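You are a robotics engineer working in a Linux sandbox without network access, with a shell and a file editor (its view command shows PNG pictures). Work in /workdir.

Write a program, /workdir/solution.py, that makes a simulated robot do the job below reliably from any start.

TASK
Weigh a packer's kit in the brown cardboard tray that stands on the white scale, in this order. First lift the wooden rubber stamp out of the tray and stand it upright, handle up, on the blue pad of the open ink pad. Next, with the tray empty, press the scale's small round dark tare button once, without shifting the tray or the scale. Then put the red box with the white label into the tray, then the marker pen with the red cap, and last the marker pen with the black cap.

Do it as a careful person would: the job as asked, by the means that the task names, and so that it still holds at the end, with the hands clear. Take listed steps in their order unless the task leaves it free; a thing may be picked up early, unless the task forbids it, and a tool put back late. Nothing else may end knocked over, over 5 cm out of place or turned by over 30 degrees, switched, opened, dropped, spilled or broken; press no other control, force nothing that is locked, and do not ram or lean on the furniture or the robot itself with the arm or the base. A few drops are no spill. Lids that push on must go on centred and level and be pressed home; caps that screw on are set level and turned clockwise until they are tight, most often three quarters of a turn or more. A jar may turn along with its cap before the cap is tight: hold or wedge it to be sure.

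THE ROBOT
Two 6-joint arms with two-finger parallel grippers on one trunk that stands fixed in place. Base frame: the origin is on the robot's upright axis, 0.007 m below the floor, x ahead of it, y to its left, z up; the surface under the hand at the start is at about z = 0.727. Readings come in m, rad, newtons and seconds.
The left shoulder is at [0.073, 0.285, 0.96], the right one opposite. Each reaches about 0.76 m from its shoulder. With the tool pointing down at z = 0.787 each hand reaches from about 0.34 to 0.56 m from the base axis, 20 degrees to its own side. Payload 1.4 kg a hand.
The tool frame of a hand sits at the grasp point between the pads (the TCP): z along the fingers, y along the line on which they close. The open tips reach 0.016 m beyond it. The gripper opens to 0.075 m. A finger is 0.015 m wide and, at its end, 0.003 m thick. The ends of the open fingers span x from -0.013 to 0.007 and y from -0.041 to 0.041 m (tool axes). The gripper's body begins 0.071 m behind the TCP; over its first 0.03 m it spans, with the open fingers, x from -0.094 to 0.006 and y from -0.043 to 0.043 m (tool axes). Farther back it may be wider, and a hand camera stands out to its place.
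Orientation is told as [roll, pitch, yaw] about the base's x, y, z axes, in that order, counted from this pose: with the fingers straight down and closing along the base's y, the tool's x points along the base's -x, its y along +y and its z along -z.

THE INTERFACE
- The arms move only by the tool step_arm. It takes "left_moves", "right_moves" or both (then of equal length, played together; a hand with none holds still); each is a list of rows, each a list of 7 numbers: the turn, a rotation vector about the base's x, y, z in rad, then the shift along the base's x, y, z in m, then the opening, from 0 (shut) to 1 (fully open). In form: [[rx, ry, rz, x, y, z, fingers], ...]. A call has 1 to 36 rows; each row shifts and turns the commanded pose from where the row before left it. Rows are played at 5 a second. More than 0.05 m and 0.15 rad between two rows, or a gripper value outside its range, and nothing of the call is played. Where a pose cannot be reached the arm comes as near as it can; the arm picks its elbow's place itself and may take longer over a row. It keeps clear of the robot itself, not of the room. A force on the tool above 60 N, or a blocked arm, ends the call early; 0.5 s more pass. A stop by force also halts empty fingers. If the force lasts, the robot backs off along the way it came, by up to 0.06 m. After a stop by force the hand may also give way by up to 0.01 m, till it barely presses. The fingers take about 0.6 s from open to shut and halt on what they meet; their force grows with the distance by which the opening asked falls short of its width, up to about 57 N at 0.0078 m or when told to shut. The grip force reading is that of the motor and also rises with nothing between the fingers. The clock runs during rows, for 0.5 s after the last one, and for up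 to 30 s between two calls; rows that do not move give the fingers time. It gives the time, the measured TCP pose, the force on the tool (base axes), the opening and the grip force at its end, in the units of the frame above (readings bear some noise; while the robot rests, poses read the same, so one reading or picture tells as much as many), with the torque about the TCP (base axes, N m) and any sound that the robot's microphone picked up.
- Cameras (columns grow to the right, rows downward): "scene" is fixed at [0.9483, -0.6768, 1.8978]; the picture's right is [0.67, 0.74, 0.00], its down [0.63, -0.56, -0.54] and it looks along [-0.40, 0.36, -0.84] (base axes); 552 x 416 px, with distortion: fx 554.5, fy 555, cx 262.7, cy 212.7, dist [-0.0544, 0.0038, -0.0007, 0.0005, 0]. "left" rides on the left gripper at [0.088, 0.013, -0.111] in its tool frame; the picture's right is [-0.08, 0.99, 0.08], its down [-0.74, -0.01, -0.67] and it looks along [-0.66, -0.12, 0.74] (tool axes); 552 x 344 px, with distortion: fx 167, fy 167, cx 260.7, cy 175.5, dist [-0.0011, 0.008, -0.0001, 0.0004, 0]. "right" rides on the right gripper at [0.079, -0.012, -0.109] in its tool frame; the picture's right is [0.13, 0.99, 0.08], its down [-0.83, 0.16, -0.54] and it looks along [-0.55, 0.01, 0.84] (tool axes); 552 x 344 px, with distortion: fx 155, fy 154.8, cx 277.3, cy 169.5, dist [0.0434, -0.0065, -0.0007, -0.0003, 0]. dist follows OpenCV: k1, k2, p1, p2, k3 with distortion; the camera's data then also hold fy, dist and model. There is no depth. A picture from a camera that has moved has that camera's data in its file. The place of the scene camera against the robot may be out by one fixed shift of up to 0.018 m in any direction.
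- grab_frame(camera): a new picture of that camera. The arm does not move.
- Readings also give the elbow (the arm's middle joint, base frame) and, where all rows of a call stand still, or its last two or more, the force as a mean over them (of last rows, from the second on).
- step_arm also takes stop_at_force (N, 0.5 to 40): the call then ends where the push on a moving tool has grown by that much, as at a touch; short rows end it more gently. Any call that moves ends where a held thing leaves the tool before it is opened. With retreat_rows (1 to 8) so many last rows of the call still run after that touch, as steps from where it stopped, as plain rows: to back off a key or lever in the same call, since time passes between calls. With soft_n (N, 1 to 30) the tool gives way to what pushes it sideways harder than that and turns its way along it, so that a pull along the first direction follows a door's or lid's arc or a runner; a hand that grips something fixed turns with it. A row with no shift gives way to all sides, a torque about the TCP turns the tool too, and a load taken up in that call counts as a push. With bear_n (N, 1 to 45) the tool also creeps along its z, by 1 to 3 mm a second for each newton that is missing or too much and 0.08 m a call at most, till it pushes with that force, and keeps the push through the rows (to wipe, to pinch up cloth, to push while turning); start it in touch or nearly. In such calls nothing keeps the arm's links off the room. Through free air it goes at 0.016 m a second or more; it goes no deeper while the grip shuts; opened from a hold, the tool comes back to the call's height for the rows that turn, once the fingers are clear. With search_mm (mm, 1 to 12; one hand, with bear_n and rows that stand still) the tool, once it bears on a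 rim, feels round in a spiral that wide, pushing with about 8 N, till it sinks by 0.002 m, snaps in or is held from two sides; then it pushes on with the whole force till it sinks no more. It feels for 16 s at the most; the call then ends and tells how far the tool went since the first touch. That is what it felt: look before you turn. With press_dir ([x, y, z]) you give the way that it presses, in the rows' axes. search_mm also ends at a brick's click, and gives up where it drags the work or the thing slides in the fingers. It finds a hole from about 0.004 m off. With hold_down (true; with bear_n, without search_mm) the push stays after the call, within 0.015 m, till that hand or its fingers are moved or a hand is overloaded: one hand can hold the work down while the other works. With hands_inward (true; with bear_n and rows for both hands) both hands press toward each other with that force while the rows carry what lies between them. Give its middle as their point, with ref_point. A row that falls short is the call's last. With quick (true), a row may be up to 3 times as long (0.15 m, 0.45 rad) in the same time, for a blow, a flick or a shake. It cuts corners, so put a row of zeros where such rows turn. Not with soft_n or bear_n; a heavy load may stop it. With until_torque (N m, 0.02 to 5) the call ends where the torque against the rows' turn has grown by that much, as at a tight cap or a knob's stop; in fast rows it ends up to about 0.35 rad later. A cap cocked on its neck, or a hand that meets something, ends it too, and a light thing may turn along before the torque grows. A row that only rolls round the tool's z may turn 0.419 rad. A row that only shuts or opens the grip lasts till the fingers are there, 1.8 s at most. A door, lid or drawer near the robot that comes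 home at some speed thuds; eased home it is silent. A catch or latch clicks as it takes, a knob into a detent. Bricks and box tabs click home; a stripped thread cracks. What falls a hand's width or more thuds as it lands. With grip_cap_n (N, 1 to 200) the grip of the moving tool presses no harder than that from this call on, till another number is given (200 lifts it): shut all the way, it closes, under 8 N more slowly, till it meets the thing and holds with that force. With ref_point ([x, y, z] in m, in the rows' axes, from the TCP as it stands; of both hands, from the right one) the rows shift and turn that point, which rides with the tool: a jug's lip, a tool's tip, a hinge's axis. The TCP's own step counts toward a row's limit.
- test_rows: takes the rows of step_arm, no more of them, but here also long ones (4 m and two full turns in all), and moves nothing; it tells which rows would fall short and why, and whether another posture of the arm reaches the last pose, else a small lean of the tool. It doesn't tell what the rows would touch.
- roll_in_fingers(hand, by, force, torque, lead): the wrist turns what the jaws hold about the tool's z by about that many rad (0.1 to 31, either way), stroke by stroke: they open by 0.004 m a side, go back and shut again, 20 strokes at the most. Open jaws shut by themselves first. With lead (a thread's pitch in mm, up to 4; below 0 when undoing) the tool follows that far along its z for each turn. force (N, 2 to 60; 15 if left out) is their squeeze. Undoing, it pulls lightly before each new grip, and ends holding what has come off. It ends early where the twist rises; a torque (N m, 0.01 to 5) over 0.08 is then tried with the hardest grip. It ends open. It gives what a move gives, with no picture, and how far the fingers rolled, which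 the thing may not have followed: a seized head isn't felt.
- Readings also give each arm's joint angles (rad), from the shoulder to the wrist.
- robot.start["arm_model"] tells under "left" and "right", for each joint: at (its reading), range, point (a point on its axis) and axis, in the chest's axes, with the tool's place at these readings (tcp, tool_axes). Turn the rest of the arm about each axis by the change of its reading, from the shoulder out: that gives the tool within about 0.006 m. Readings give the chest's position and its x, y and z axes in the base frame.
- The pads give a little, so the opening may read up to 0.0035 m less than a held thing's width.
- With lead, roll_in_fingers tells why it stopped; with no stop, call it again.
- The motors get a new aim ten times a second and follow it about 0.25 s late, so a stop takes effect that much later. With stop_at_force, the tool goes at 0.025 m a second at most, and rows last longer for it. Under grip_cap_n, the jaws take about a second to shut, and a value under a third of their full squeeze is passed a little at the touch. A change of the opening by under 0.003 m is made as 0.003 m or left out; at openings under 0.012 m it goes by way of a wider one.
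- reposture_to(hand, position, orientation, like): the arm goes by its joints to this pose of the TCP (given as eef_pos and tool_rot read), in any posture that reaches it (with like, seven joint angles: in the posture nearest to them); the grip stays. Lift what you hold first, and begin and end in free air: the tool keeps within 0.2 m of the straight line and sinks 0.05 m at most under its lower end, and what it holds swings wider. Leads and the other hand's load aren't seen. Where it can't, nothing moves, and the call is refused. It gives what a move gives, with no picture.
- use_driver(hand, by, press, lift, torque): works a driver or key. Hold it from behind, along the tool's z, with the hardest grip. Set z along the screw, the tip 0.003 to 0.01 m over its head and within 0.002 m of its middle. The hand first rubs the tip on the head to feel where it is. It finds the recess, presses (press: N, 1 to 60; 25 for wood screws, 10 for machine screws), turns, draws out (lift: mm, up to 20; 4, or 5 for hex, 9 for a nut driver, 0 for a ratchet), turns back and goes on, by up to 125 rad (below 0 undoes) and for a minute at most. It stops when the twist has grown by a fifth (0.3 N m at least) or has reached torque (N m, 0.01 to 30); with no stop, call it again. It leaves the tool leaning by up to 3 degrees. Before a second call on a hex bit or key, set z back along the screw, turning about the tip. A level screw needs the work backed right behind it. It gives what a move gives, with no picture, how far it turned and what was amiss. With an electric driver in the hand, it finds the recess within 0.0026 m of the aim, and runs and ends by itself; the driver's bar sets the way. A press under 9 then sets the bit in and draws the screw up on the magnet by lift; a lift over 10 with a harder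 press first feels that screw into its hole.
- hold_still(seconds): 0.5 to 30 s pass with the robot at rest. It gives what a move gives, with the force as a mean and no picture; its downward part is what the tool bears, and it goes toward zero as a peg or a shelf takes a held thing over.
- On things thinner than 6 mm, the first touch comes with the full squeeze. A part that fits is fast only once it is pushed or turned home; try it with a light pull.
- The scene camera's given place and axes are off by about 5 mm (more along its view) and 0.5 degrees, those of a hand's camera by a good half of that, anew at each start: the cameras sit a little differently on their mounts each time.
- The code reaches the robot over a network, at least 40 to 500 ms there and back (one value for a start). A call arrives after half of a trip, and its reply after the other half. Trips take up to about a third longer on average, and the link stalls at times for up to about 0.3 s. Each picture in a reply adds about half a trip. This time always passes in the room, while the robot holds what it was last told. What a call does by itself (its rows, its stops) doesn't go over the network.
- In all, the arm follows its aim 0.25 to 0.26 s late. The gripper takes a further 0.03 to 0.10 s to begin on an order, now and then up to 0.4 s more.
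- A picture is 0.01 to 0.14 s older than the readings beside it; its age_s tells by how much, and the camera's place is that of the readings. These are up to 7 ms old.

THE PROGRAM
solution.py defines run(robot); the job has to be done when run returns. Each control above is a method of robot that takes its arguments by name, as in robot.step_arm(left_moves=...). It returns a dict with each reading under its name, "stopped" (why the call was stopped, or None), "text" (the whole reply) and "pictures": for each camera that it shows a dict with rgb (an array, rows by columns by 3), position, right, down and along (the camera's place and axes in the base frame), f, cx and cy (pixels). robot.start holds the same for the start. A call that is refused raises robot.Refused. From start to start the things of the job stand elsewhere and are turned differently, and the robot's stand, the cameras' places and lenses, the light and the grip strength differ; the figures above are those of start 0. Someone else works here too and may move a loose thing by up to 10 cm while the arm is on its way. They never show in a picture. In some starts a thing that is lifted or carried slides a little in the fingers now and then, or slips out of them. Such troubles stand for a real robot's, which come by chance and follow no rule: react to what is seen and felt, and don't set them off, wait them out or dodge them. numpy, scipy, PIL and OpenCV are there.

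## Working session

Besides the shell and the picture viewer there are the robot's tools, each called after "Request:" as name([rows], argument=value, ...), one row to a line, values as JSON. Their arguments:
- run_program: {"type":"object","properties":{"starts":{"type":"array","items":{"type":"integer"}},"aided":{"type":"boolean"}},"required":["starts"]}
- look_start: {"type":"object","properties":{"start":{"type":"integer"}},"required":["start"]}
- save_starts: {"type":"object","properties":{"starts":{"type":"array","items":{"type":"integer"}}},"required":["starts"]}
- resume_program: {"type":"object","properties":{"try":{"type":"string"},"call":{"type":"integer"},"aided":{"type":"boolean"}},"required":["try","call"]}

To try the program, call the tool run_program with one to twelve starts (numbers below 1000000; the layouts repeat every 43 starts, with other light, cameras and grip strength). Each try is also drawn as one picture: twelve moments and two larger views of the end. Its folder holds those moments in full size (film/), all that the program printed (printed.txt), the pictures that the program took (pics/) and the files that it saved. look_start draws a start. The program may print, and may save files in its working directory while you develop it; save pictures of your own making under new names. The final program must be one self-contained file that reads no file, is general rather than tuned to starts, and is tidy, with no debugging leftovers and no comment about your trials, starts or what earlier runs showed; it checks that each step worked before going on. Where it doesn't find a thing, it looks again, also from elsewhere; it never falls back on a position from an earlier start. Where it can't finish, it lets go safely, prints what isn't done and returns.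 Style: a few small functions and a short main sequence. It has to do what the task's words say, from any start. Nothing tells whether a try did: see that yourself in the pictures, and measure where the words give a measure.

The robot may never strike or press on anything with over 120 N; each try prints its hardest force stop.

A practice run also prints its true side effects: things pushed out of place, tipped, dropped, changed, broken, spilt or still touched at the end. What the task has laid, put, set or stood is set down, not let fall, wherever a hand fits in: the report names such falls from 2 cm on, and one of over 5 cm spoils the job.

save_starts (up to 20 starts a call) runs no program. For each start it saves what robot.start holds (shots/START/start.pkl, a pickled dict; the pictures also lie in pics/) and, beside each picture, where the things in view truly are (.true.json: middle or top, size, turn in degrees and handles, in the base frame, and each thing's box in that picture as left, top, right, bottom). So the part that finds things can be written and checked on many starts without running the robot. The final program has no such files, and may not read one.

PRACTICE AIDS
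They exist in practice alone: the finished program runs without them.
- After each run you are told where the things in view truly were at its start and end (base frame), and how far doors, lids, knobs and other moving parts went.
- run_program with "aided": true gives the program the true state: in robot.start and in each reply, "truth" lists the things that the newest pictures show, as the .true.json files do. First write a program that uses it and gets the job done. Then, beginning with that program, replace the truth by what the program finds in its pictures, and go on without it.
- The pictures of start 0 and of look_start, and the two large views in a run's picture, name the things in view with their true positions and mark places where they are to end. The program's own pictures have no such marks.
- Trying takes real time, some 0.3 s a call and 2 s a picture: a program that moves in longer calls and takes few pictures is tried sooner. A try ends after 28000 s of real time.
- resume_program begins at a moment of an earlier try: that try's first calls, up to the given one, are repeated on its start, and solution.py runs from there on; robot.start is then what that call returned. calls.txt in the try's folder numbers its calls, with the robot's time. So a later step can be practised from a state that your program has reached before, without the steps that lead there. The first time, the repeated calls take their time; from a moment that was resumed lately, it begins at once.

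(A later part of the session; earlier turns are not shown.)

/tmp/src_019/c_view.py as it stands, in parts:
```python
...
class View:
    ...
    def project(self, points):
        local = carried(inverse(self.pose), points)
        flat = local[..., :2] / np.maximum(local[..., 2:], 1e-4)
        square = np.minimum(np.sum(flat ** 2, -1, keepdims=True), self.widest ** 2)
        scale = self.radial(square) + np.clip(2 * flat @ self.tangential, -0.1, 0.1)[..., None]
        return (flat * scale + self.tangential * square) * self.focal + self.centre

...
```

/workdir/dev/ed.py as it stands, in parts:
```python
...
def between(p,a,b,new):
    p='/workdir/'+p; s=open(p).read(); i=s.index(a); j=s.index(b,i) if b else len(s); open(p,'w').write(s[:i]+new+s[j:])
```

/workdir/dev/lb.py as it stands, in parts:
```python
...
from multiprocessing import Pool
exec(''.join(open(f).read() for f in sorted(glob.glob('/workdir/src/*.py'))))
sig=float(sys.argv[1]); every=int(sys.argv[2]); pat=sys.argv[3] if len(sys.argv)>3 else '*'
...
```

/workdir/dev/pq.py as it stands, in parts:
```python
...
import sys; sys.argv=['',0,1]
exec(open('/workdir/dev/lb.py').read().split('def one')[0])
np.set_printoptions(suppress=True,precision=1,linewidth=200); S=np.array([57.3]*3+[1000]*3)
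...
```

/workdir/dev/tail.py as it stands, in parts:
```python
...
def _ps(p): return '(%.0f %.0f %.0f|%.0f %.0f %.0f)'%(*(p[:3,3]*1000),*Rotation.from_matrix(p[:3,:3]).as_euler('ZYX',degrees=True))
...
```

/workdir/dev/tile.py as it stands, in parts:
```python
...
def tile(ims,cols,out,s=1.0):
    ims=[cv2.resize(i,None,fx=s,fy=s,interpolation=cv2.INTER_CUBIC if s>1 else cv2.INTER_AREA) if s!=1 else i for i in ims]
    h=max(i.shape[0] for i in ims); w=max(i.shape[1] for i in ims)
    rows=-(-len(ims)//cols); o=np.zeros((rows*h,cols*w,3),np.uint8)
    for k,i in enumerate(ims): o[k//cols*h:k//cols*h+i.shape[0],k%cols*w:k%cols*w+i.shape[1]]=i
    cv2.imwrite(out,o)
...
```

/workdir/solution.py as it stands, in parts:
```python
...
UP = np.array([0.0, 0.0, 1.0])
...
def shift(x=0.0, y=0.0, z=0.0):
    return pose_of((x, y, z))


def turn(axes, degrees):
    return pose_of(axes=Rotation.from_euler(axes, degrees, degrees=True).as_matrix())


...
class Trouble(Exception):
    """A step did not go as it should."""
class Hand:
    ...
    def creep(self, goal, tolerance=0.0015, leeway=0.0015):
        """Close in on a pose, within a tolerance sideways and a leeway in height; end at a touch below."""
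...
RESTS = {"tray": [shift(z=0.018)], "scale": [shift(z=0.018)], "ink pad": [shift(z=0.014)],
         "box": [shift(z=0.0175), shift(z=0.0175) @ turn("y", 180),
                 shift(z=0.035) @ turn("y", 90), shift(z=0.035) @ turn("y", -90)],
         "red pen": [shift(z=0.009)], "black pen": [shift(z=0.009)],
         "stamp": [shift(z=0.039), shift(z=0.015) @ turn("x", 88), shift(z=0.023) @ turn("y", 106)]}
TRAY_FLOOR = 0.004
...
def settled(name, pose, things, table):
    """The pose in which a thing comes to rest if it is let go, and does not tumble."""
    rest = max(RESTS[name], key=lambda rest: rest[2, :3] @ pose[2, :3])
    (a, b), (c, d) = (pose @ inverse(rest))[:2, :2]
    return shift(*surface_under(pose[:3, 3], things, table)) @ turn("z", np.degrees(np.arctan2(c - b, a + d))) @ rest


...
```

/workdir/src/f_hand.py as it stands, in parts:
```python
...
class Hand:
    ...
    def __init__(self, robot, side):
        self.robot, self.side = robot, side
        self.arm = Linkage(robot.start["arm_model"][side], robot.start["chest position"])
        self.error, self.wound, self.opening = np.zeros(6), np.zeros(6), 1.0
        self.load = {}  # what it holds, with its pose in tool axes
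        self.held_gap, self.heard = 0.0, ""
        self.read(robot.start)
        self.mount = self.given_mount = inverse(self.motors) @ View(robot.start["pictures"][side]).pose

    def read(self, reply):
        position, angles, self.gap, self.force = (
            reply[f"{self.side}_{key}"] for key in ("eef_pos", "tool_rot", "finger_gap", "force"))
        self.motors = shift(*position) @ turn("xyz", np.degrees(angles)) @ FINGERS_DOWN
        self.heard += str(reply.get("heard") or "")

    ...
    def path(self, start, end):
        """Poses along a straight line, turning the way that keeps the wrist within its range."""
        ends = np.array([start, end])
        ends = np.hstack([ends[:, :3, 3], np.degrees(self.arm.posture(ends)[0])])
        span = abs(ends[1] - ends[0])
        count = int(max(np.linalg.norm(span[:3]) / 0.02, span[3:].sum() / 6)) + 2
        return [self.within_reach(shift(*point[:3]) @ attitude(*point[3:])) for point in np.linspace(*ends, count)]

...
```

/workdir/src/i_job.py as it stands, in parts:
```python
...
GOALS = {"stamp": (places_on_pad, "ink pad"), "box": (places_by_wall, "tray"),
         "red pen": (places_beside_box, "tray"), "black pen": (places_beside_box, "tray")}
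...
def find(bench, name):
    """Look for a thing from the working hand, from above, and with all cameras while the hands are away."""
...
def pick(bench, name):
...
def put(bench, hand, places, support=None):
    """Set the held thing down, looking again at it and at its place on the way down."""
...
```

View /workdir/view/t.png

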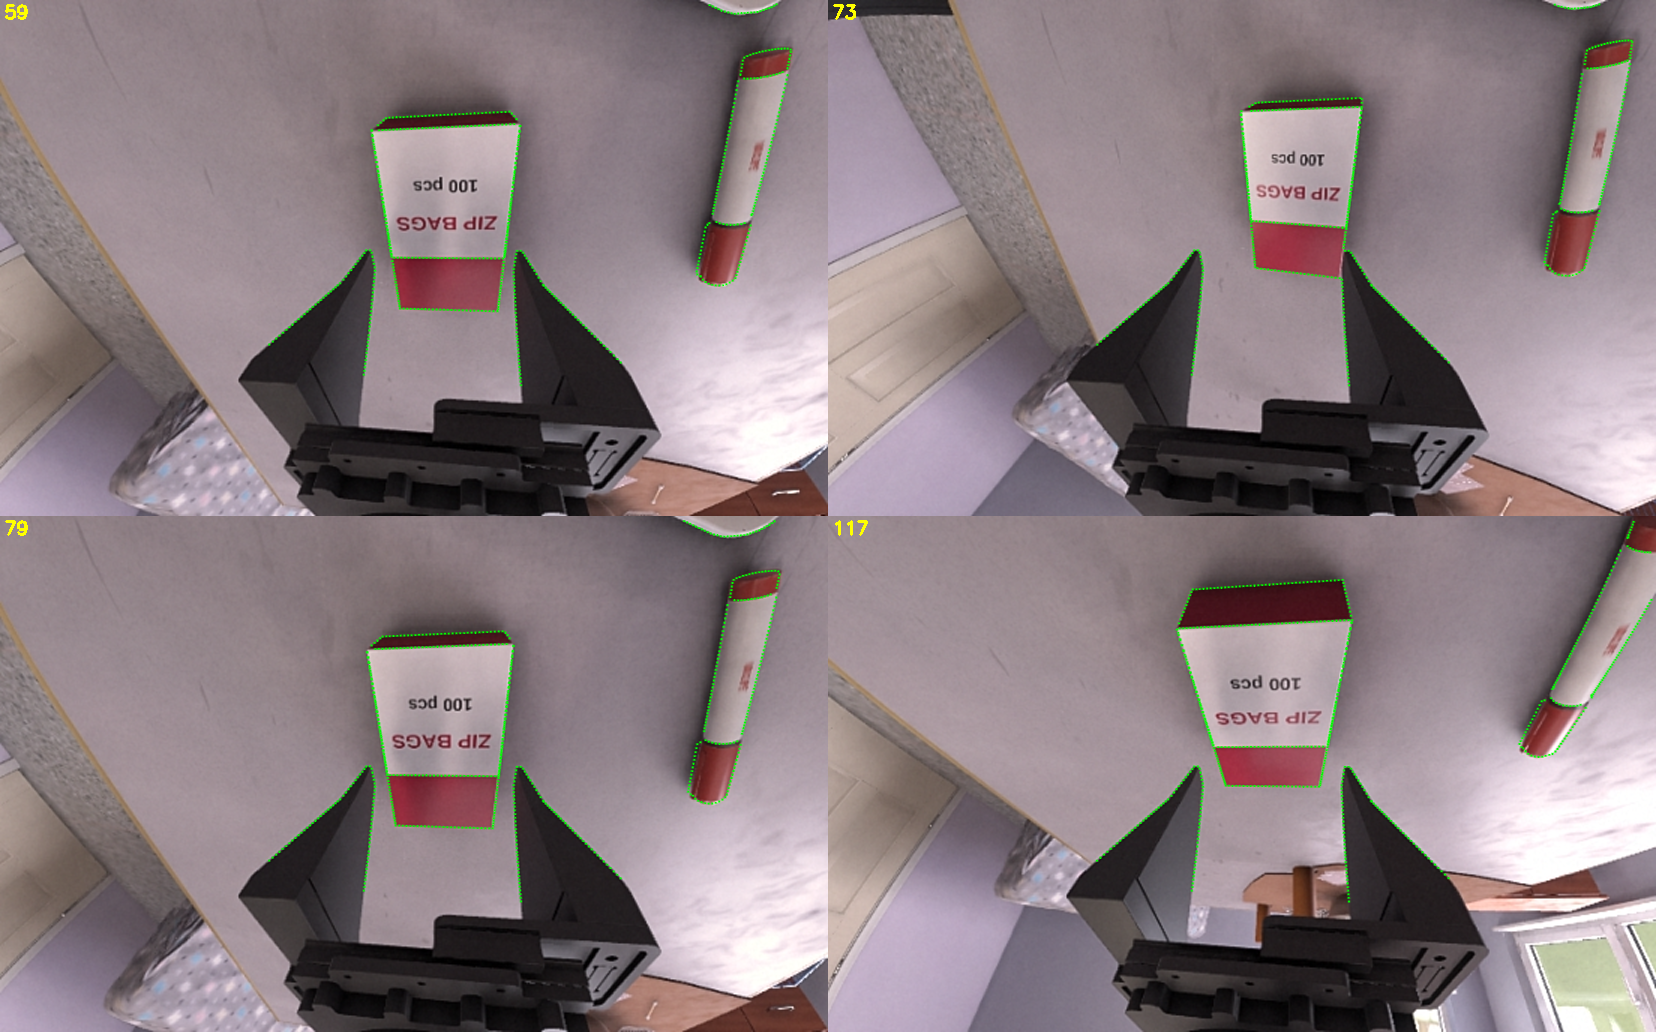

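```bash
cd /workdir; cat dev/ed.py; for r in 030_start32 030_start39 030_start24; do echo == $r; grep -E "PLAN|look (left|right) tray|crept|fingers|While" runs/$r/trace.txt | sed -E 's/ (tra|ink|box|red|bla|sca|sta)[0-9]\.[0-9]+//g' | cut -c1-150 | tail -n +12; done
```

```text
def sub(p,a,b):
    p='/workdir/'+p; s=open(p).read(); assert a in s,(p,a); open(p,'w').write(s.replace(a,b))
def between(p,a,b,new):
    p='/workdir/'+p; s=open(p).read(); i=s.index(a); j=s.index(b,i) if b else len(s); open(p,'w').write(s[:i]+new+s[j:])
== 030_start32
67   crept [-0.6 -0.2 -0.0 -0.8 -0.4 -0.2] F [-1.8, 0.2, 1.4]
69   fingers 0.0696 3.4 F [-2.4, -0.4, 0.7] t 123.6
73 look right tray True 0/1 (425 87 740|104 -0 0) err[0.2 1.1 -2.6 -0.6 -11.8 10.7] (8 0 20|90 -1 -156)
76 look right tray True 0/1 (425 88 740|104 -0 0) err[0.1 1.0 -2.8 -0.3 -11.3 10.4] (8 0 20|90 -1 -156)
78 look right tray True 0/1 (425 88 740|104 -0 0) err[0.0 0.9 -2.8 -1.0 -11.3 10.3] (8 0 20|90 -1 -156)
81 look right tray True 1/5 (425 88 740|104 -0 0) err[-0.1 0.8 -2.4 -2.4 -9.8 10.3] (8 0 20|90 -1 -156)
83   crept [0.0 -0.2 0.1 0.7 0.7 -1.2] F [-4.0, -4.6, 0.3]
85   fingers 0.0745 0.1 F [-1.0, 0.1, 0.2] t 150.2
89 PLAN red pen ('right', '(-6 4 11|-163 41 -156)', array([ 9., 34., 35., 66.]))
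98   crept [0.1 -0.0 0.2 -0.7 0.7 1.3] F [1.3, 0.1, -0.6]
104   fingers 0.0157 16.1 F [-4.0, -0.9, 2.1] t 183.0
107 look right tray True 0/1 (425 89 740|104 -0 0) err[0.1 1.3 -2.2 -2.7 -9.2 10.6] (6 -0 9|180 -44 -161)
110 look right tray True 4/5 (424 89 740|105 -0 0) err[-0.5 1.0 -2.4 -2.1 -10.3 9.2] (6 -0 9|180 -44 -161)
113 look right tray True 4/5 (425 89 740|105 -0 0) err[-0.4 1.2 -2.1 -2.5 -10.3 8.9] (6 -0 9|180 -44 -161)
119 look right tray True 4/5 (427 89 740|104 -0 -0) err[-0.3 1.4 -1.8 -1.2 -12.1 7.9] (6 -0 9|180 -44 -161)
124   crept [-0.7 0.7 -0.2 -2.9 -2.4 -10.3] F [-1.4, -2.0, 7.1]
126   fingers 0.0227 0.0 F [-5.2, -3.9, 5.7] t 218.2
132 PLAN black pen ('left', '(-2 1 10|-177 30 -173)', array([-3., 30.,  4., 18.]))
136   fingers 0.0749 0.1 F [-1.7, -0.7, -1.1] t 238.9
147   crept [0.0 -0.3 -0.0 0.9 0.5 0.1] F [-7.4, 0.2, 0.1]
150   fingers 0.0157 15.5 F [-3.8, 0.4, 0.6] t 262.5
153 look left tray True 0/1 (421 89 740|103 -0 -0) err[-0.0 -0.1 2.2 1.4 -0.8 11.2] (7 -0 12|180 -30 -174)
156 look left tray True 0/1 (421 89 740|103 -0 -0) err[-0.0 0.1 1.8 1.1 -2.9 11.3] (7 0 12|180 -30 -173)
159 look left tray True 3/5 (421 89 740|103 -0 -0) err[0.2 0.1 1.7 1.7 -2.8 11.4] (7 0 12|180 -30 -173)
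161 look left tray True 0/1 (422 88 740|103 -0 -0) err[0.4 0.2 1.5 2.5 -2.7 11.1] (5 -0 14|180 -24 -174)
163   crept [0.1 -0.5 0.1 0.1 0.3 0.6] F [-4.5, 2.3, 1.9]
165   fingers 0.0227 0.1 F [0.5, 0.0, -0.3] t 288.5
171   fingers 0.0745 0.0 F [0.9, -0.2, -1.9] t 306.6
== 030_start39
65   crept [0.1 -0.3 -0.2 -0.4 -0.4 -0.5] F [-3.1, -1.3, 0.5]
67   fingers 0.0696 2.9 F [-3.8, -1.0, 1.9] t 135.9
70 look right tray True 0/1 (470 47 758|-81 0 -0) err[-4.2 4.7 -1.9 -8.8 -14.4 0.2] (8 0 21|-90 1 161)
72 look right tray True 0/1 (469 47 758|-81 0 -0) err[-4.1 4.4 -2.2 -3.0 -15.9 0.2] (8 0 21|-90 1 161)
75 look right tray True 0/1 (470 46 758|-80 0 -0) err[-4.2 4.1 -2.3 2.9 -20.2 1.2] (8 0 21|-90 1 161)
78 look right tray True 2/5 (470 46 758|-80 0 -0) err[-4.5 3.8 -2.4 4.3 -21.5 1.2] (8 0 21|-90 1 161)
81   crept [-0.2 -0.1 -0.0 -0.7 -1.6 -0.7] F [-6.0, -5.0, -0.6]
83   fingers 0.0747 0.2 F [1.6, 1.0, 0.2] t 161.9
87 PLAN red pen ('right', '(2 -2 11|7 29 -166)', array([-1., 30., 24., 56.]))
95   crept [-0.0 -0.3 -0.0 1.9 0.3 0.5] F [-2.5, -0.3, 1.8]
99   fingers 0.0159 19.1 F [-0.7, 0.3, 3.5] t 202.6
102 look right tray True 3/5 (471 49 758|-81 -0 -0) err[-3.5 5.1 -2.4 3.0 -13.4 -4.9] (5 1 12|0 31 167)
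104 look right tray True 0/5 (471 49 758|-80 -0 0) err[-3.9 5.0 -2.1 4.9 -14.2 -5.0] (5 1 11|-0 31 167)
106 look right tray True 1/5 (471 50 758|-80 -0 0) err[-4.2 4.9 -2.0 5.6 -14.0 -6.0] (6 0 11|-0 32 166)
108 look right tray False 1/5 0/2 (471 50 758|-80 -0 0) err[-3.5 4.6 -2.1 3.1 -13.7 -7.3] (10 0 4|0 31 166)
111   crept [0.1 0.2 -0.1 0.0 -0.9 -0.2] F [4.6, 2.4, 0.7]
113   fingers 0.0228 0.0 F [-0.6, -0.1, 1.5] t 234.3
117 PLAN black pen ('left', '(26 -0 9|-0 44 180)', array([-2., 42.,  3.,  3.]))
120   fingers 0.075 0.0 F [0.7, -0.4, -0.3] t 253.0
128   crept [-0.0 0.1 -0.0 -0.1 -0.5 -0.6] F [-2.1, 0.5, 2.7]
132   fingers 0.0192 19.2 F [-5.9, 0.6, 3.2] t 281.1
135 look left tray True 0/1 (473 50 758|-81 -0 0) err[0.1 -1.6 -0.5 2.5 2.9 14.1] (-14 -0 25|-4 44 178)
138 look left tray True 0/1 (473 50 758|-80 -0 0) err[-0.1 -1.7 -0.8 2.0 0.8 14.1] (-15 -1 27|-4 44 178)
140 look left tray True 0/1 (473 50 758|-81 -0 0) err[-0.1 -1.6 -0.9 2.4 1.1 13.7] (-16 -1 29|-4 43 178)
143 look left tray True 0/1 (474 51 758|-81 -0 0) err[-0.3 -1.6 -0.8 2.8 1.3 13.7] (-13 -0 28|-5 48 177)
145   crept [-0.1 -0.2 0.0 0.8 -0.3 1.5] F [-1.2, -0.6, 1.3]
147   fingers 0.0231 0.2 F [-2.9, 1.1, 0.8] t 306.1
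== 030_start24
70   crept [0.1 -0.4 0.1 1.0 0.7 0.4] F [-2.2, 0.4, 1.6]
72   fingers 0.0695 1.4 F [-1.7, 0.5, 1.0] t 122.7
77 look right tray True 0/1 (435 6 743|79 -0 -0) err[-2.0 0.4 4.5 -3.2 -2.6 10.0] (5 0 29|-90 -0 -170)
While bringing the box: the box cannot be set down as it is held
80 look right tray False 0/5 0/2 (435 6 743|79 -0 -0) err[-1.6 0.9 4.5 -4.7 1.0 13.7] (4 -0 29|-90 1 -168)
83 look right tray False 2/5 0/2 (435 6 743|79 -0 -0) err[-1.4 0.6 4.4 -4.2 1.8 11.9] (4 0 30|-90 -0 -166)
85 look right tray False 2/5 0/2 (435 6 743|79 -0 -0) err[-1.4 -0.0 3.8 -2.8 1.8 6.6] (3 0 31|-90 1 -164)
87 look right tray False 0/5 0/2 (435 6 743|79 -0 -0) err[-1.3 0.0 3.5 -2.7 1.8 6.9] (2 0 31|-90 1 -161)
89   crept [0.4 -0.1 0.4 1.1 0.1 -0.5] F [0.7, -0.6, 0.7]
95   fingers 0.075 0.1 F [-1.7, -1.9, 3.3] t 167.3
99 PLAN box ('right', '(0 6 21|-90 5 180)', array([27.,  4.,  6., 59.]))
111   crept [-0.4 -0.5 -0.0 -0.2 0.4 0.3] F [0.1, 1.1, 1.2]
113   fingers 0.0695 2.2 F [-2.5, -0.3, 1.3] t 194.0
116 look right tray True 0/1 (437 6 743|79 -0 -0) err[-1.8 0.2 4.3 -3.0 -2.9 10.0] (7 0 24|-90 0 180)
119 look right tray True 0/1 (437 7 743|79 -0 -0) err[-1.7 0.4 4.2 -1.7 -2.7 10.3] (7 0 25|-90 0 180)
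122 look right tray True 0/1 (438 6 743|79 -0 -0) err[-1.8 0.5 4.3 -1.8 -3.1 9.5] (7 0 26|-90 -0 -180)
127 look right tray True 0/1 (437 6 743|79 -0 -0) err[-1.7 0.3 4.3 -2.6 -2.7 9.0] (6 0 27|-90 0 -177)
136   crept [0.5 -0.4 -0.0 2.8 1.2 4.6] F [-0.4, -0.2, -1.3]
138   fingers 0.075 0.1 F [-0.5, 0.5, -0.7] t 222.8
142 PLAN red pen ('right', '(1 1 10|-178 20 -174)', array([  5.,   7., -17., -54.]))
150   crept [-0.1 -0.1 -0.0 0.1 -0.1 0.1] F [-2.8, -1.0, 1.4]
155   fingers 0.0161 18.4 F [1.5, 0.6, 3.7] t 261.9
158 look right tray True 0/1 (435 5 743|79 -0 -0) err[-2.4 -0.4 4.1 -1.4 -1.1 9.0] (8 -0 8|180 -19 -175)
162 look right tray True 0/1 (436 5 743|79 -0 -0) err[-2.4 -0.2 4.3 -0.5 -1.4 7.9] (8 -0 8|180 -19 -175)
165 look right tray True 0/1 (436 5 743|79 -0 -0) err[-2.5 -0.2 4.3 0.2 -1.8 8.5] (8 -0 8|180 -19 -174)
167 look right tray True 0/1 (436 4 743|79 0 -0) err[-2.5 -0.4 4.4 -0.8 -1.6 8.7] (7 -0 9|180 -19 -174)
170   crept [0.0 0.2 -0.2 0.3 -1.3 0.9] F [7.0, 3.9, -1.5]
172   fingers 0.0228 0.1 F [2.4, 1.4, 0.1] t 286.9
176 PLAN black pen ('left', '(-5 -2 11|170 39 164)', array([-17.,  38., -15., -38.]))
179   fingers 0.075 0.0 F [-3.4, -2.8, -1.6] t 302.7
186   crept [-0.1 -0.4 0.2 1.7 0.3 -0.7] F [-8.8, 2.1, 1.1]
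192   fingers 0.0159 18.9 F [-3.8, 1.0, 2.3] t 324.5
195 look left tray True 0/1 (436 5 743|79 -0 -0) err[-0.7 2.6 2.0 -4.2 11.2 12.0] (5 0 8|-180 -40 168)
198 look left tray True 0/1 (436 6 743|79 -0 -0) err[-0.7 2.4 1.8 -4.8 11.0 12.1] (5 0 8|-180 -40 168)
201 look left tray True 0/5 (436 7 743|79 -0 -0) err[-0.3 1.9 1.5 -6.0 10.4 12.4] (5 0 9|180 -40 169)
205 look left tray True 0/1 (437 6 743|79 -0 -0) err[-0.5 2.1 1.8 -5.5 11.7 12.4] (-0 0 13|-180 -31 168)
207   crept [-0.3 -0.2 -0.1 -0.9 -0.4 -0.5] F [-4.8, 1.9, 0.2]
209   fingers 0.0228 0.0 F [-3.0, 1.9, 1.8] t 351.0
```

```bash
cd /workdir; cat > dev/slips.py <<'E'
import sys,pickle,glob,numpy as np,os
for d in sorted(glob.glob('/workdir/runs/*')):
    t=d+'/trace.txt' if os.path.exists(d+'/trace.txt') else d+'/printed.txt'
    if not os.path.exists(t) or not os.path.exists(d+'/log.pkl'): continue
    s=open(t).read()
    if 'left the tool' not in s and 'slipping' not in s: continue
    if len(sys.argv)>1 and os.path.basename(d)<sys.argv[1]: continue
    L=pickle.load(open(d+'/log.pkl','rb')); g=None
    for i,l in enumerate(L):
        k,a,r=l[:3]
        if k!='step_arm': continue
        h='left' if 'left_moves' in a else 'right'
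        if a.get('grip_cap_n',200)<200: g=(i,np.array(r[h+'_eef_pos']),r[h+'_finger_gap'],r['time_s'])
        if r['stopped'] and 'left the tool' in r['stopped'] and g:
            print(os.path.basename(d),i,'calls since grip',i-g[0],'gap',g[2],'dt %.1f'%(r['time_s']-g[3]),'moved',((np.array(r[h+'_eef_pos'])-g[1])*1000).round(),r['stopped'][:18],r.get('heard'))
E
python dev/slips.py; du -sh runs; df -h /workdir | tail -1
```

```text
019_start15 115 calls since grip 1 gap 0.0158 dt 2.9 moved [-13.  79.  31.] stopped in row 8 ( None
019_start15 196 calls since grip 2 gap 0.0151 dt 3.5 moved [ 0. -0. 62.] stopped in row 5 ( None
019_start19 79 calls since grip 1 gap 0.0634 dt 4.5 moved [30. 70. 63.] stopped in row 15  None
019_start36 122 calls since grip 0 gap 0.0 dt 0.0 moved [0. 0. 0.] stopped in row 5 ( None
026_start15 81 calls since grip 3 gap 0.0696 dt 7.0 moved [50. 37. 72.] stopped in row 15  None
029_start11 108 calls since grip 3 gap 0.0162 dt 5.9 moved [-15.  64.  58.] stopped in row 8 ( None
030_start31 69 calls since grip 2 gap 0.0692 dt 4.3 moved [-3. -3. 33.] stopped in row 5 ( None
030_start31 130 calls since grip 3 gap 0.0161 dt 6.8 moved [-104.  184.   89.] stopped in row 15  None
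2.8G	runs
/dev/vda        252G  5.3G   76G   7% /
```

```bash
cd /workdir; cp -r src /tmp/src_030; cd dev; python - <<'E'
from ed import *
between('src/i_job.py','    hand.creep(shift(*(0.006 * outward + 0.025','def pick','''    for aside, height, leeway in ((0.011, 0.025, 0.005), (0.011, 0.005, 0.002), (-0.006, 0.005, 0.002)):
        hand.creep(shift(*(aside * outward + height * UP)) @ tilted, 0.003, leeway)
    return shift(*(-0.009 * outward)) @ grasp


''')
E
cat > stage.py <<'E'


# ======== practice staging: lay the stamp on its side first
_bring=bring
def bring(bench,name):
    global places_on_table
    if name=='stamp' and name not in bench.handled:
        rng=np.random.default_rng(int(abs(bench.things['tray'][1,3])*1e6)); mode=rng.integers(4); print('STAGE mode %d'%mode)
        keep,goal=places_on_table,GOALS[name]
        rest=RESTS[name][1+(mode==3)]
        if mode<2: spots=[(abs(y-rng.integers(360))/90,bench.things['tray']@shift(z=TRAY_FLOOR+h)@turn('z',y)@rest) for y in range(0,360,10) for h in (0.012,)]
        else:
            spots=[(c+rng.random()*3,p) for c,p in keep(bench,name) if abs(p[2,:3]@rest[2,:3]-1)<1e-3]
        places_on_table=lambda *a:[]; GOALS[name]=(lambda *a:spots,None)
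        try: put(bench,pick(bench,name),*GOALS[name])
        finally: places_on_table,GOALS[name]=keep,goal
        p=bench.things.pop(name); print('STAGED '+_ps(p))
        bench.things[name]=settled(name,shift(*(p[:3,3]+[*rng.normal(0,.015,2),0])),bench.things,bench.table)
        find(bench,name)
    _bring(bench,name)
    raise Trouble('end of staging')
E
cd ..; cat src/*.py dev/tail.py dev/stage.py > solution.py; python -c "import solution"
```

```text
(no output)
```

Request:
run_program(starts=[0,2,3,5,6,8])

```text
start 0: the program ran to its end; ended at 116 s after 46 calls; force stops 0; side effects: none; picture: runs/031_start0/film.png
truly, at the start (base frame, m): rubber stamp middle [0.422, -0.249, 0.788], turned 85.0 degrees; ink pad top [0.493, -0.004, 0.741], turned 35.0 degrees; packing scale tare button middle [0.306, -0.295, 0.746], slid to -0.0 (shut 0.0, open 0.002); sealed box of zip bags middle [0.337, -0.469, 0.744], turned -38.0 degrees; packing tray middle [0.422, -0.249, 0.77], turned 85.0 degrees; marker pen middle [0.61, -0.459, 0.736], turned 92.0 degrees; marker pen middle [0.675, -0.068, 0.736], turned -72.0 degrees; packing scale middle [0.396, -0.247, 0.736], turned -95.0 degrees; ink pad middle [0.472, 0.026, 0.735], turned 35.0 degrees
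truly, at the end (base frame, m): rubber stamp middle [0.489, -0.406, 0.766], turned 87.0 degrees; ink pad top [0.493, -0.004, 0.741], turned 35.0 degrees; packing scale tare button middle [0.306, -0.295, 0.746], slid to -0.0 (shut 0.0, open 0.002); sealed box of zip bags middle [0.337, -0.469, 0.744], turned -38.0 degrees; packing tray middle [0.422, -0.249, 0.77], turned 85.0 degrees; marker pen middle [0.61, -0.459, 0.736], turned 92.0 degrees; marker pen middle [0.675, -0.068, 0.736], turned -72.0 degrees; packing scale middle [0.396, -0.247, 0.736], turned -95.0 degrees; wooden bench dog middle [0.581, -0.676, 0.75], turned 84.0 degrees
truly, parts that move: packing scale tare button slides from 0 (shut) to 2 (open) mm: -0 at the start, -0 to -0 on the way, -0 at the end
STAGE mode 2
Giving up: the stamp cannot be set down as it is held
Not done: stand the stamp on the ink pad; press the tare button; put the box into the tray; put the red pen into the tray; put the black pen into the tray; check the result
calls 46 robot time 115.7 cpu 27

start 2: the program ran to its end; ended at 530 s after 147 calls; force stops 0; side effects: stamp tipped; picture: runs/031_start2/film.png
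truly, at the start (base frame, m): rubber stamp middle [0.34, 0.005, 0.779], turned 101.0 degrees; ink pad top [0.285, 0.239, 0.732], turned 90.0 degrees; packing scale tare button middle [0.24, -0.07, 0.737], slid to -0.0 (shut 0.0, open 0.002); sealed box of zip bags middle [0.326, -0.212, 0.736], turned -92.0 degrees; packing tray middle [0.34, 0.005, 0.761], turned 101.0 degrees; marker pen middle [0.645, -0.18, 0.727], turned -100.0 degrees; marker pen middle [0.438, 0.267, 0.727], turned -138.0 degrees; packing scale middle [0.315, 0.0, 0.727], turned -79.0 degrees; ink pad middle [0.249, 0.239, 0.726], turned 90.0 degrees
truly, at the end (base frame, m): rubber stamp middle [0.339, 0.008, 0.756], turned -169.0 degrees; ink pad top [0.285, 0.239, 0.732], turned 90.0 degrees; packing scale tare button middle [0.24, -0.07, 0.737], slid to -0.0 (shut 0.0, open 0.002); sealed box of zip bags middle [0.326, -0.212, 0.736], turned -92.0 degrees; packing tray middle [0.342, 0.003, 0.761], turned 101.0 degrees; marker pen middle [0.645, -0.18, 0.727], turned -100.0 degrees; marker pen middle [0.438, 0.267, 0.727], turned -138.0 degrees; ink pad middle [0.249, 0.239, 0.726], turned 90.0 degrees; wooden bench dog middle [0.673, -0.537, 0.741], turned 96.0 degrees
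truly, parts that move: packing scale tare button slides from 0 (shut) to 2 (open) mm: -0 at the start, -0 to -0 on the way, -0 at the end
STAGE mode 0
STAGED (343 -14 770|-169 0 88)
While bringing the stamp: no hand could take the stamp where it lay
While bringing the stamp: no hand could take the stamp where it lay
While bringing the stamp: no hand could take the stamp where it lay
While bringing the stamp: no hand could take the stamp where it lay
While bringing the stamp: no hand could take the stamp where it lay
While bringing the stamp: the left hand's camera does not show the stamp
While bringing the stamp: the left hand's camera does not show the stamp
Giving up: the stamp has not got to the ink pad
Not done: stand the stamp on the ink pad; press the tare button; put the box into the tray; put the red pen into the tray; put the black pen into the tray; check the result
calls 147 robot time 529.8 cpu 249

start 3: the program ran to its end; ended at 27 s after 11 calls; force stops 0; side effects: none; picture: runs/031_start3/film.png
truly, at the start (base frame, m): rubber stamp middle [0.383, 0.04, 0.772], turned 98.0 degrees; ink pad top [0.305, 0.244, 0.725], turned -13.0 degrees; packing scale tare button middle [0.28, -0.031, 0.73], slid to -0.0 (shut 0.0, open 0.002); sealed box of zip bags middle [0.366, -0.219, 0.728], turned 136.0 degrees; packing tray middle [0.383, 0.04, 0.754], turned 98.0 degrees; marker pen middle [0.574, -0.187, 0.72], turned 158.0 degrees; marker pen middle [0.488, 0.357, 0.72], turned -15.0 degrees; ink pad middle [0.313, 0.279, 0.719], turned -13.0 degrees; packing scale middle [0.357, 0.036, 0.72], turned -82.0 degrees
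truly, at the end (base frame, m): rubber stamp middle [0.383, 0.04, 0.772], turned 98.0 degrees; ink pad top [0.305, 0.244, 0.725], turned -13.0 degrees; packing scale tare button middle [0.28, -0.031, 0.73], slid to -0.0 (shut 0.0, open 0.002); sealed box of zip bags middle [0.366, -0.219, 0.728], turned 136.0 degrees; packing tray middle [0.383, 0.04, 0.754], turned 98.0 degrees; marker pen middle [0.574, -0.187, 0.72], turned 158.0 degrees; marker pen middle [0.488, 0.357, 0.72], turned -15.0 degrees; ink pad middle [0.313, 0.279, 0.719], turned -13.0 degrees
truly, parts that move: packing scale tare button slides from 0 (shut) to 2 (open) mm: -0 at the start, -0 to -0 on the way, -0 at the end
STAGE mode 1
Giving up: no hand could take the stamp where it lay
Not done: stand the stamp on the ink pad; press the tare button; put the box into the tray; put the red pen into the tray; put the black pen into the tray; check the result
calls 11 robot time 26.6 cpu 5

start 5: the program ran to its end; ended at 28 s after 11 calls; force stops 0; side effects: none; picture: runs/031_start5/film.png
truly, at the start (base frame, m): rubber stamp middle [0.396, 0.027, 0.771], turned 87.0 degrees; ink pad top [0.432, 0.247, 0.724], turned 118.0 degrees; packing scale tare button middle [0.281, -0.022, 0.729], slid to -0.0 (shut 0.0, open 0.002); sealed box of zip bags middle [0.356, -0.237, 0.728], turned 24.0 degrees; packing tray middle [0.396, 0.027, 0.753], turned 87.0 degrees; marker pen middle [0.61, -0.243, 0.719], turned -34.0 degrees; marker pen middle [0.547, 0.345, 0.719], turned 173.0 degrees; packing scale middle [0.37, 0.028, 0.719], turned -93.0 degrees; ink pad middle [0.4, 0.23, 0.718], turned 118.0 degrees
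truly, at the end (base frame, m): rubber stamp middle [0.396, 0.027, 0.771], turned 87.0 degrees; ink pad top [0.432, 0.247, 0.724], turned 118.0 degrees; packing scale tare button middle [0.281, -0.022, 0.729], slid to -0.0 (shut 0.0, open 0.002); sealed box of zip bags middle [0.356, -0.237, 0.728], turned 24.0 degrees; packing tray middle [0.396, 0.027, 0.753], turned 87.0 degrees; marker pen middle [0.61, -0.243, 0.719], turned -34.0 degrees; marker pen middle [0.547, 0.345, 0.719], turned 173.0 degrees; ink pad middle [0.4, 0.23, 0.718], turned 118.0 degrees; wooden bench dog middle [0.643, -0.559, 0.733], turned 89.0 degrees
truly, parts that move: packing scale tare button slides from 0 (shut) to 2 (open) mm: -0 at the start, -0 to -0 on the way, -0 at the end
STAGE mode 1
Giving up: no hand could take the stamp where it lay
Not done: stand the stamp on the ink pad; press the tare button; put the box into the tray; put the red pen into the tray; put the black pen into the tray; check the result
calls 11 robot time 27.4 cpu 5

start 6: the program ran to its end; ended at 61 s after 18 calls; force stops 0; side effects: none; picture: runs/031_start6/film.png
truly, at the start (base frame, m): rubber stamp middle [0.438, -0.108, 0.778], turned 97.0 degrees; ink pad top [0.432, 0.176, 0.731], turned 47.0 degrees; packing scale tare button middle [0.333, -0.177, 0.736], slid to -0.0 (shut 0.0, open 0.002); sealed box of zip bags middle [0.456, -0.385, 0.735], turned 12.0 degrees; packing tray middle [0.438, -0.108, 0.76], turned 97.0 degrees; marker pen middle [0.664, -0.333, 0.726], turned -103.0 degrees; marker pen middle [0.65, 0.101, 0.726], turned -138.0 degrees; packing scale middle [0.412, -0.112, 0.726], turned -83.0 degrees; ink pad middle [0.406, 0.201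, 0.725], turned 47.0 degrees
truly, at the end (base frame, m): rubber stamp middle [0.438, -0.108, 0.778], turned 97.0 degrees; ink pad top [0.432, 0.176, 0.731], turned 47.0 degrees; packing scale tare button middle [0.333, -0.177, 0.736], slid to -0.0 (shut 0.0, open 0.002); sealed box of zip bags middle [0.456, -0.385, 0.735], turned 12.0 degrees; packing tray middle [0.438, -0.108, 0.76], turned 97.0 degrees; marker pen middle [0.664, -0.333, 0.726], turned -103.0 degrees; marker pen middle [0.65, 0.101, 0.726], turned -138.0 degrees; ink pad middle [0.406, 0.201, 0.725], turned 47.0 degrees; wooden bench dog middle [0.614, -0.548, 0.74], turned 88.0 degrees; packing scale middle [0.412, -0.112, 0.726], turned -83.0 degrees
truly, parts that move: packing scale tare button slides from 0 (shut) to 2 (open) mm: -0 at the start, -0 to -0 on the way, -0 at the end
STAGE mode 3
Giving up: the left hand's camera does not show the stamp
Not done: stand the stamp on the ink pad; press the tare button; put the box into the tray; put the red pen into the tray; put the black pen into the tray; check the result
calls 18 robot time 61.0 cpu 27

start 8: the program ran to its end; ended at 28 s after 11 calls; force stops 0; side effects: none; picture: runs/031_start8/film.png
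truly, at the start (base frame, m): rubber stamp middle [0.438, 0.05, 0.786], turned 85.0 degrees; ink pad top [0.383, 0.232, 0.739], turned -96.0 degrees; packing scale tare button middle [0.322, 0.004, 0.744], slid to -0.0 (shut 0.0, open 0.002); sealed box of zip bags middle [0.481, -0.216, 0.743], turned -98.0 degrees; packing tray middle [0.438, 0.05, 0.768], turned 85.0 degrees; marker pen middle [0.588, -0.136, 0.734], turned 80.0 degrees; marker pen middle [0.664, 0.171, 0.734], turned -6.0 degrees; ink pad middle [0.419, 0.228, 0.733], turned -96.0 degrees; packing scale middle [0.412, 0.052, 0.734], turned -95.0 degrees
truly, at the end (base frame, m): rubber stamp middle [0.438, 0.05, 0.786], turned 85.0 degrees; ink pad top [0.383, 0.232, 0.739], turned -96.0 degrees; packing scale tare button middle [0.322, 0.004, 0.744], slid to -0.0 (shut 0.0, open 0.002); sealed box of zip bags middle [0.481, -0.216, 0.743], turned -98.0 degrees; packing tray middle [0.438, 0.05, 0.768], turned 85.0 degrees; marker pen middle [0.588, -0.136, 0.734], turned 80.0 degrees; marker pen middle [0.664, 0.171, 0.734], turned -6.0 degrees; ink pad middle [0.419, 0.228, 0.733], turned -96.0 degrees; wooden bench dog middle [0.646, -0.581, 0.748], turned 90.0 degrees
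truly, parts that move: packing scale tare button slides from 0 (shut) to 2 (open) mm: -0 at the start, -0 to -0 on the way, -0 at the end
STAGE mode 1
Giving up: no hand could take the stamp where it lay
Not done: stand the stamp on the ink pad; press the tare button; put the box into the tray; put the red pen into the tray; put the black pen into the tray; check the result
calls 11 robot time 27.4 cpu 5
```

```bash
cd /workdir; export OMP_NUM_THREADS=1 OPENBLAS_NUM_THREADS=1; grep -E "look|PLAN|STAGE" runs/031_start2/trace.txt | sed -E 's/ (tra|ink|box|red|bla|sca)[0-9]\.[0-9]+//g; s/err\[[^]]*\]//' | cut -c1-150; echo; for s in 0 6; do grep -E "look|PLAN|STAGE" runs/031_start$s/trace.txt | sed -E 's/ (tra|ink|box|red|bla|sca)[0-9]\.[0-9]+//g; s/err\[[^]]*\]//' | cut -c1-150; done; cat dev/tile.py
```

```text
2 look left tray True 0/1 sta0.74 (342 -12 752|101 0 0) 
3 look right tray True 0/1 sta0.84 (342 -13 752|101 0 0) 
STAGE mode 0
3 PLAN stamp ('left', '(-0 -6 23|-90 -40 -180)', array([ -64.,   10.,   37., -109.]))
7 look left stamp True 2/5 0/2 sta0.75 (342 -13 795|102 0 0) 
10 look left stamp True 0/1 sta0.83 (342 -13 795|103 0 0) 
19 look left tray True 0/1 sta0.59 (343 -12 752|101 -0 -0)  (-21 -0 13|-90 -1 -140)
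22 look left tray True 0/1 sta0.65 (343 -12 752|101 -0 -0)  (-21 -0 14|-90 -1 -141)
25 look left tray True 0/1 sta0.30 (344 -12 752|101 -0 -0)  (-21 -0 14|-90 -1 -141)
28 look left tray True 0/1 (345 -12 752|101 0 -0)  (-21 -0 14|-90 -1 -141)
STAGED (343 -14 770|-169 0 88)
40 look left stamp False 4/5 9/12 sta0.44 (360 -19 794|0 0 0) 
44 look right stamp False 2/5 6/12 sta0.44 (360 -19 794|0 0 0) 
47 look None stamp False 4/5 11/12 sta0.43 (360 -19 794|0 0 0) None
48 look left stamp True 0/5 8/12 sta0.52 (321 2 778|100 74 180) 
48 PLAN stamp None
55 look right stamp True 3/5 9/12 sta0.47 (316 16 769|95 -1 89) 
55 PLAN stamp None
62 look right stamp True 1/5 0/4 sta0.60 (315 12 769|97 -0 87) 
62 PLAN stamp None
69 look right stamp False 1/5 8/12 sta0.26 (315 12 769|97 -0 87) 
75 look left stamp False 3/5 4/12 sta0.45 (315 12 769|97 -0 87) 
78 look None stamp False 1/5 6/12 sta0.43 (315 12 769|97 -0 87) None
79 look left stamp False 4/5 11/12 sta0.42 (315 12 769|97 -0 87) 
80 look right stamp True 3/5 0/4 sta0.51 (315 12 769|98 1 84) 
80 PLAN stamp None
87 look left stamp False 1/5 0/4 sta0.15 (317 6 770|98 1 86) 
91 look right stamp False 2/5 9/12 sta0.43 (317 6 770|98 1 86) 
94 look None stamp False 1/5 5/12 sta0.44 (317 6 770|98 1 86) None
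95 look left stamp True 3/5 0/4 sta0.57 (317 2 768|97 1 90) 
95 PLAN stamp None
102 look right stamp True 4/5 0/4 sta0.69 (313 8 772|96 1 81) 
102 PLAN stamp ('left', '(0 5 25|90 70 180)', array([-37., -10., -11.,  41.]))
105 look left stamp False 2/5 10/12 sta0.40 (313 8 772|96 1 81) 
112 look left stamp False 4/5 6/12 sta0.42 (313 8 772|96 1 81) 
114 look left stamp False 1/5 10/12 sta0.42 (313 8 772|96 1 81) 
117 look None stamp False 1/5 7/12 sta0.44 (313 8 772|96 1 81) None
118 look left stamp False 2/5 11/12 sta0.42 (313 8 772|96 1 81) 
119 look right stamp True 0/5 0/4 sta0.69 (314 8 770|100 2 80) 
119 PLAN stamp ('left', '(0 5 25|90 70 180)', array([-36.,  -9., -11.,  45.]))
121 look left stamp True 3/5 4/12 sta0.45 (315 3 771|102 0 87) 
124 look left stamp False 0/5 0/12 sta0.43 (315 3 771|102 0 87) 
131 look left stamp False 2/5 0/4 sta0.43 (315 3 771|101 0 88) 
135 look left stamp False 1/5 7/12 sta0.38 (315 3 771|101 0 88) 
138 look None stamp False 2/5 6/12 sta0.45 (315 3 771|101 0 88) None
139 look left stamp False 3/5 11/12 sta0.44 (315 3 771|101 0 88) 
140 look right stamp True 4/5 0/4 sta0.52 (315 8 772|101 0 88) 

2 look left tray True 0/1 sta0.69 (422 -253 752|86 -0 0) 
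3 look right tray True 0/1 sta0.82 (422 -253 752|86 -0 0) 
STAGE mode 2
3 PLAN stamp ('right', '(0 -0 18|90 50 180)', array([ 12.,  50., -10.,  -7.]))
6 look right stamp True 1/5 0/2 sta0.76 (421 -253 795|86 -0 0) 
9 look right stamp True 3/5 0/2 sta0.65 (422 -253 795|87 0 -0) 
19 look right tray True 4/5 sta0.59 (418 -252 752|87 -0 0)  (13 -0 11|90 0 -136)
22 look right tray True 1/2 sta0.24 (441 -244 752|84 -0 0)  (13 -0 11|90 0 -136)
25 look right tray True 0/1 sta0.24 (422 -254 752|86 -0 0)  (13 -0 11|90 0 -136)
29 look right tray True 0/5 sta0.52 (424 -254 752|86 -0 0)  (16 -0 9|90 -0 -114)
33 look right tray True 0/1 sta0.61 (422 -255 752|87 -0 0)  (11 1 14|90 1 -132)
2 look left tray True 0/1 sta0.74 (435 -117 738|-83 0 -0) 
3 look right tray True 0/1 sta0.89 (434 -115 738|-83 0 -0) 
STAGE mode 3
3 PLAN stamp ('left', '(2 0 18|180 70 180)', array([-36.,  60., -42., -18.]))
7 look left stamp True 2/5 0/2 sta0.62 (435 -112 781|-84 0 0) 
10 look left stamp False 0/5 0/10 sta0.35 (435 -112 781|-84 0 0) 
import cv2,numpy as np,sys
def tile(ims,cols,out,s=1.0):
    ims=[cv2.resize(i,None,fx=s,fy=s,interpolation=cv2.INTER_CUBIC if s>1 else cv2.INTER_AREA) if s!=1 else i for i in ims]
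    h=max(i.shape[0] for i in ims); w=max(i.shape[1] for i in ims)
    rows=-(-len(ims)//cols); o=np.zeros((rows*h,cols*w,3),np.uint8)
    for k,i in enumerate(ims): o[k//cols*h:k//cols*h+i.shape[0],k%cols*w:k%cols*w+i.shape[1]]=i
    cv2.imwrite(out,o)
if __name__=='__main__':
    ims=[]
    for f in sys.argv[3:]:
        i=cv2.imread(f); cv2.putText(i,f.split('/')[-1][:-4],(4,14),0,0.45,(0,255,255),1); ims.append(i)
    tile(ims,int(sys.argv[1]),'view/t.png',float(sys.argv[2]))
```

```bash
cd /workdir; export OMP_NUM_THREADS=1 OPENBLAS_NUM_THREADS=1; cat > dev/crop.py <<'E'
"""crop.py run x y z calls : crops round a base point"""
import sys,pickle,glob,numpy as np,cv2
sys.path.insert(0,'/workdir/dev')
from tile import tile
G={}; exec(''.join(open(f).read() for f in sorted(glob.glob('/workdir/src/*.py'))),G)
L=pickle.load(open(glob.glob('/workdir/runs/'+sys.argv[1])[-1]+'/log.pkl','rb')); p=np.array(sys.argv[2:5],float); ims=[]
for n in map(int,sys.argv[5:]):
    pic=list(L[n][2]['pictures'].values())[0]; v=G['View'](pic); u=v.project(p); r=int(min(0.09*v.focal[0]/np.linalg.norm(p-v.eye),120))
    im=cv2.getRectSubPix(pic['rgb'][...,::-1].copy(),(2*r,2*r),tuple(map(float,u))); im=cv2.resize(im,(360,360),interpolation=cv2.INTER_CUBIC); cv2.putText(im,str(n),(4,18),0,.6,(0,255,255),2); ims.append(im)
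tile(ims,4,'/workdir/view/t.png')
E
python dev/crop.py 031_start2 0.34 -0.01 0.77 7 10 40 44 47 55 69 124
```

```text
(no output)
```

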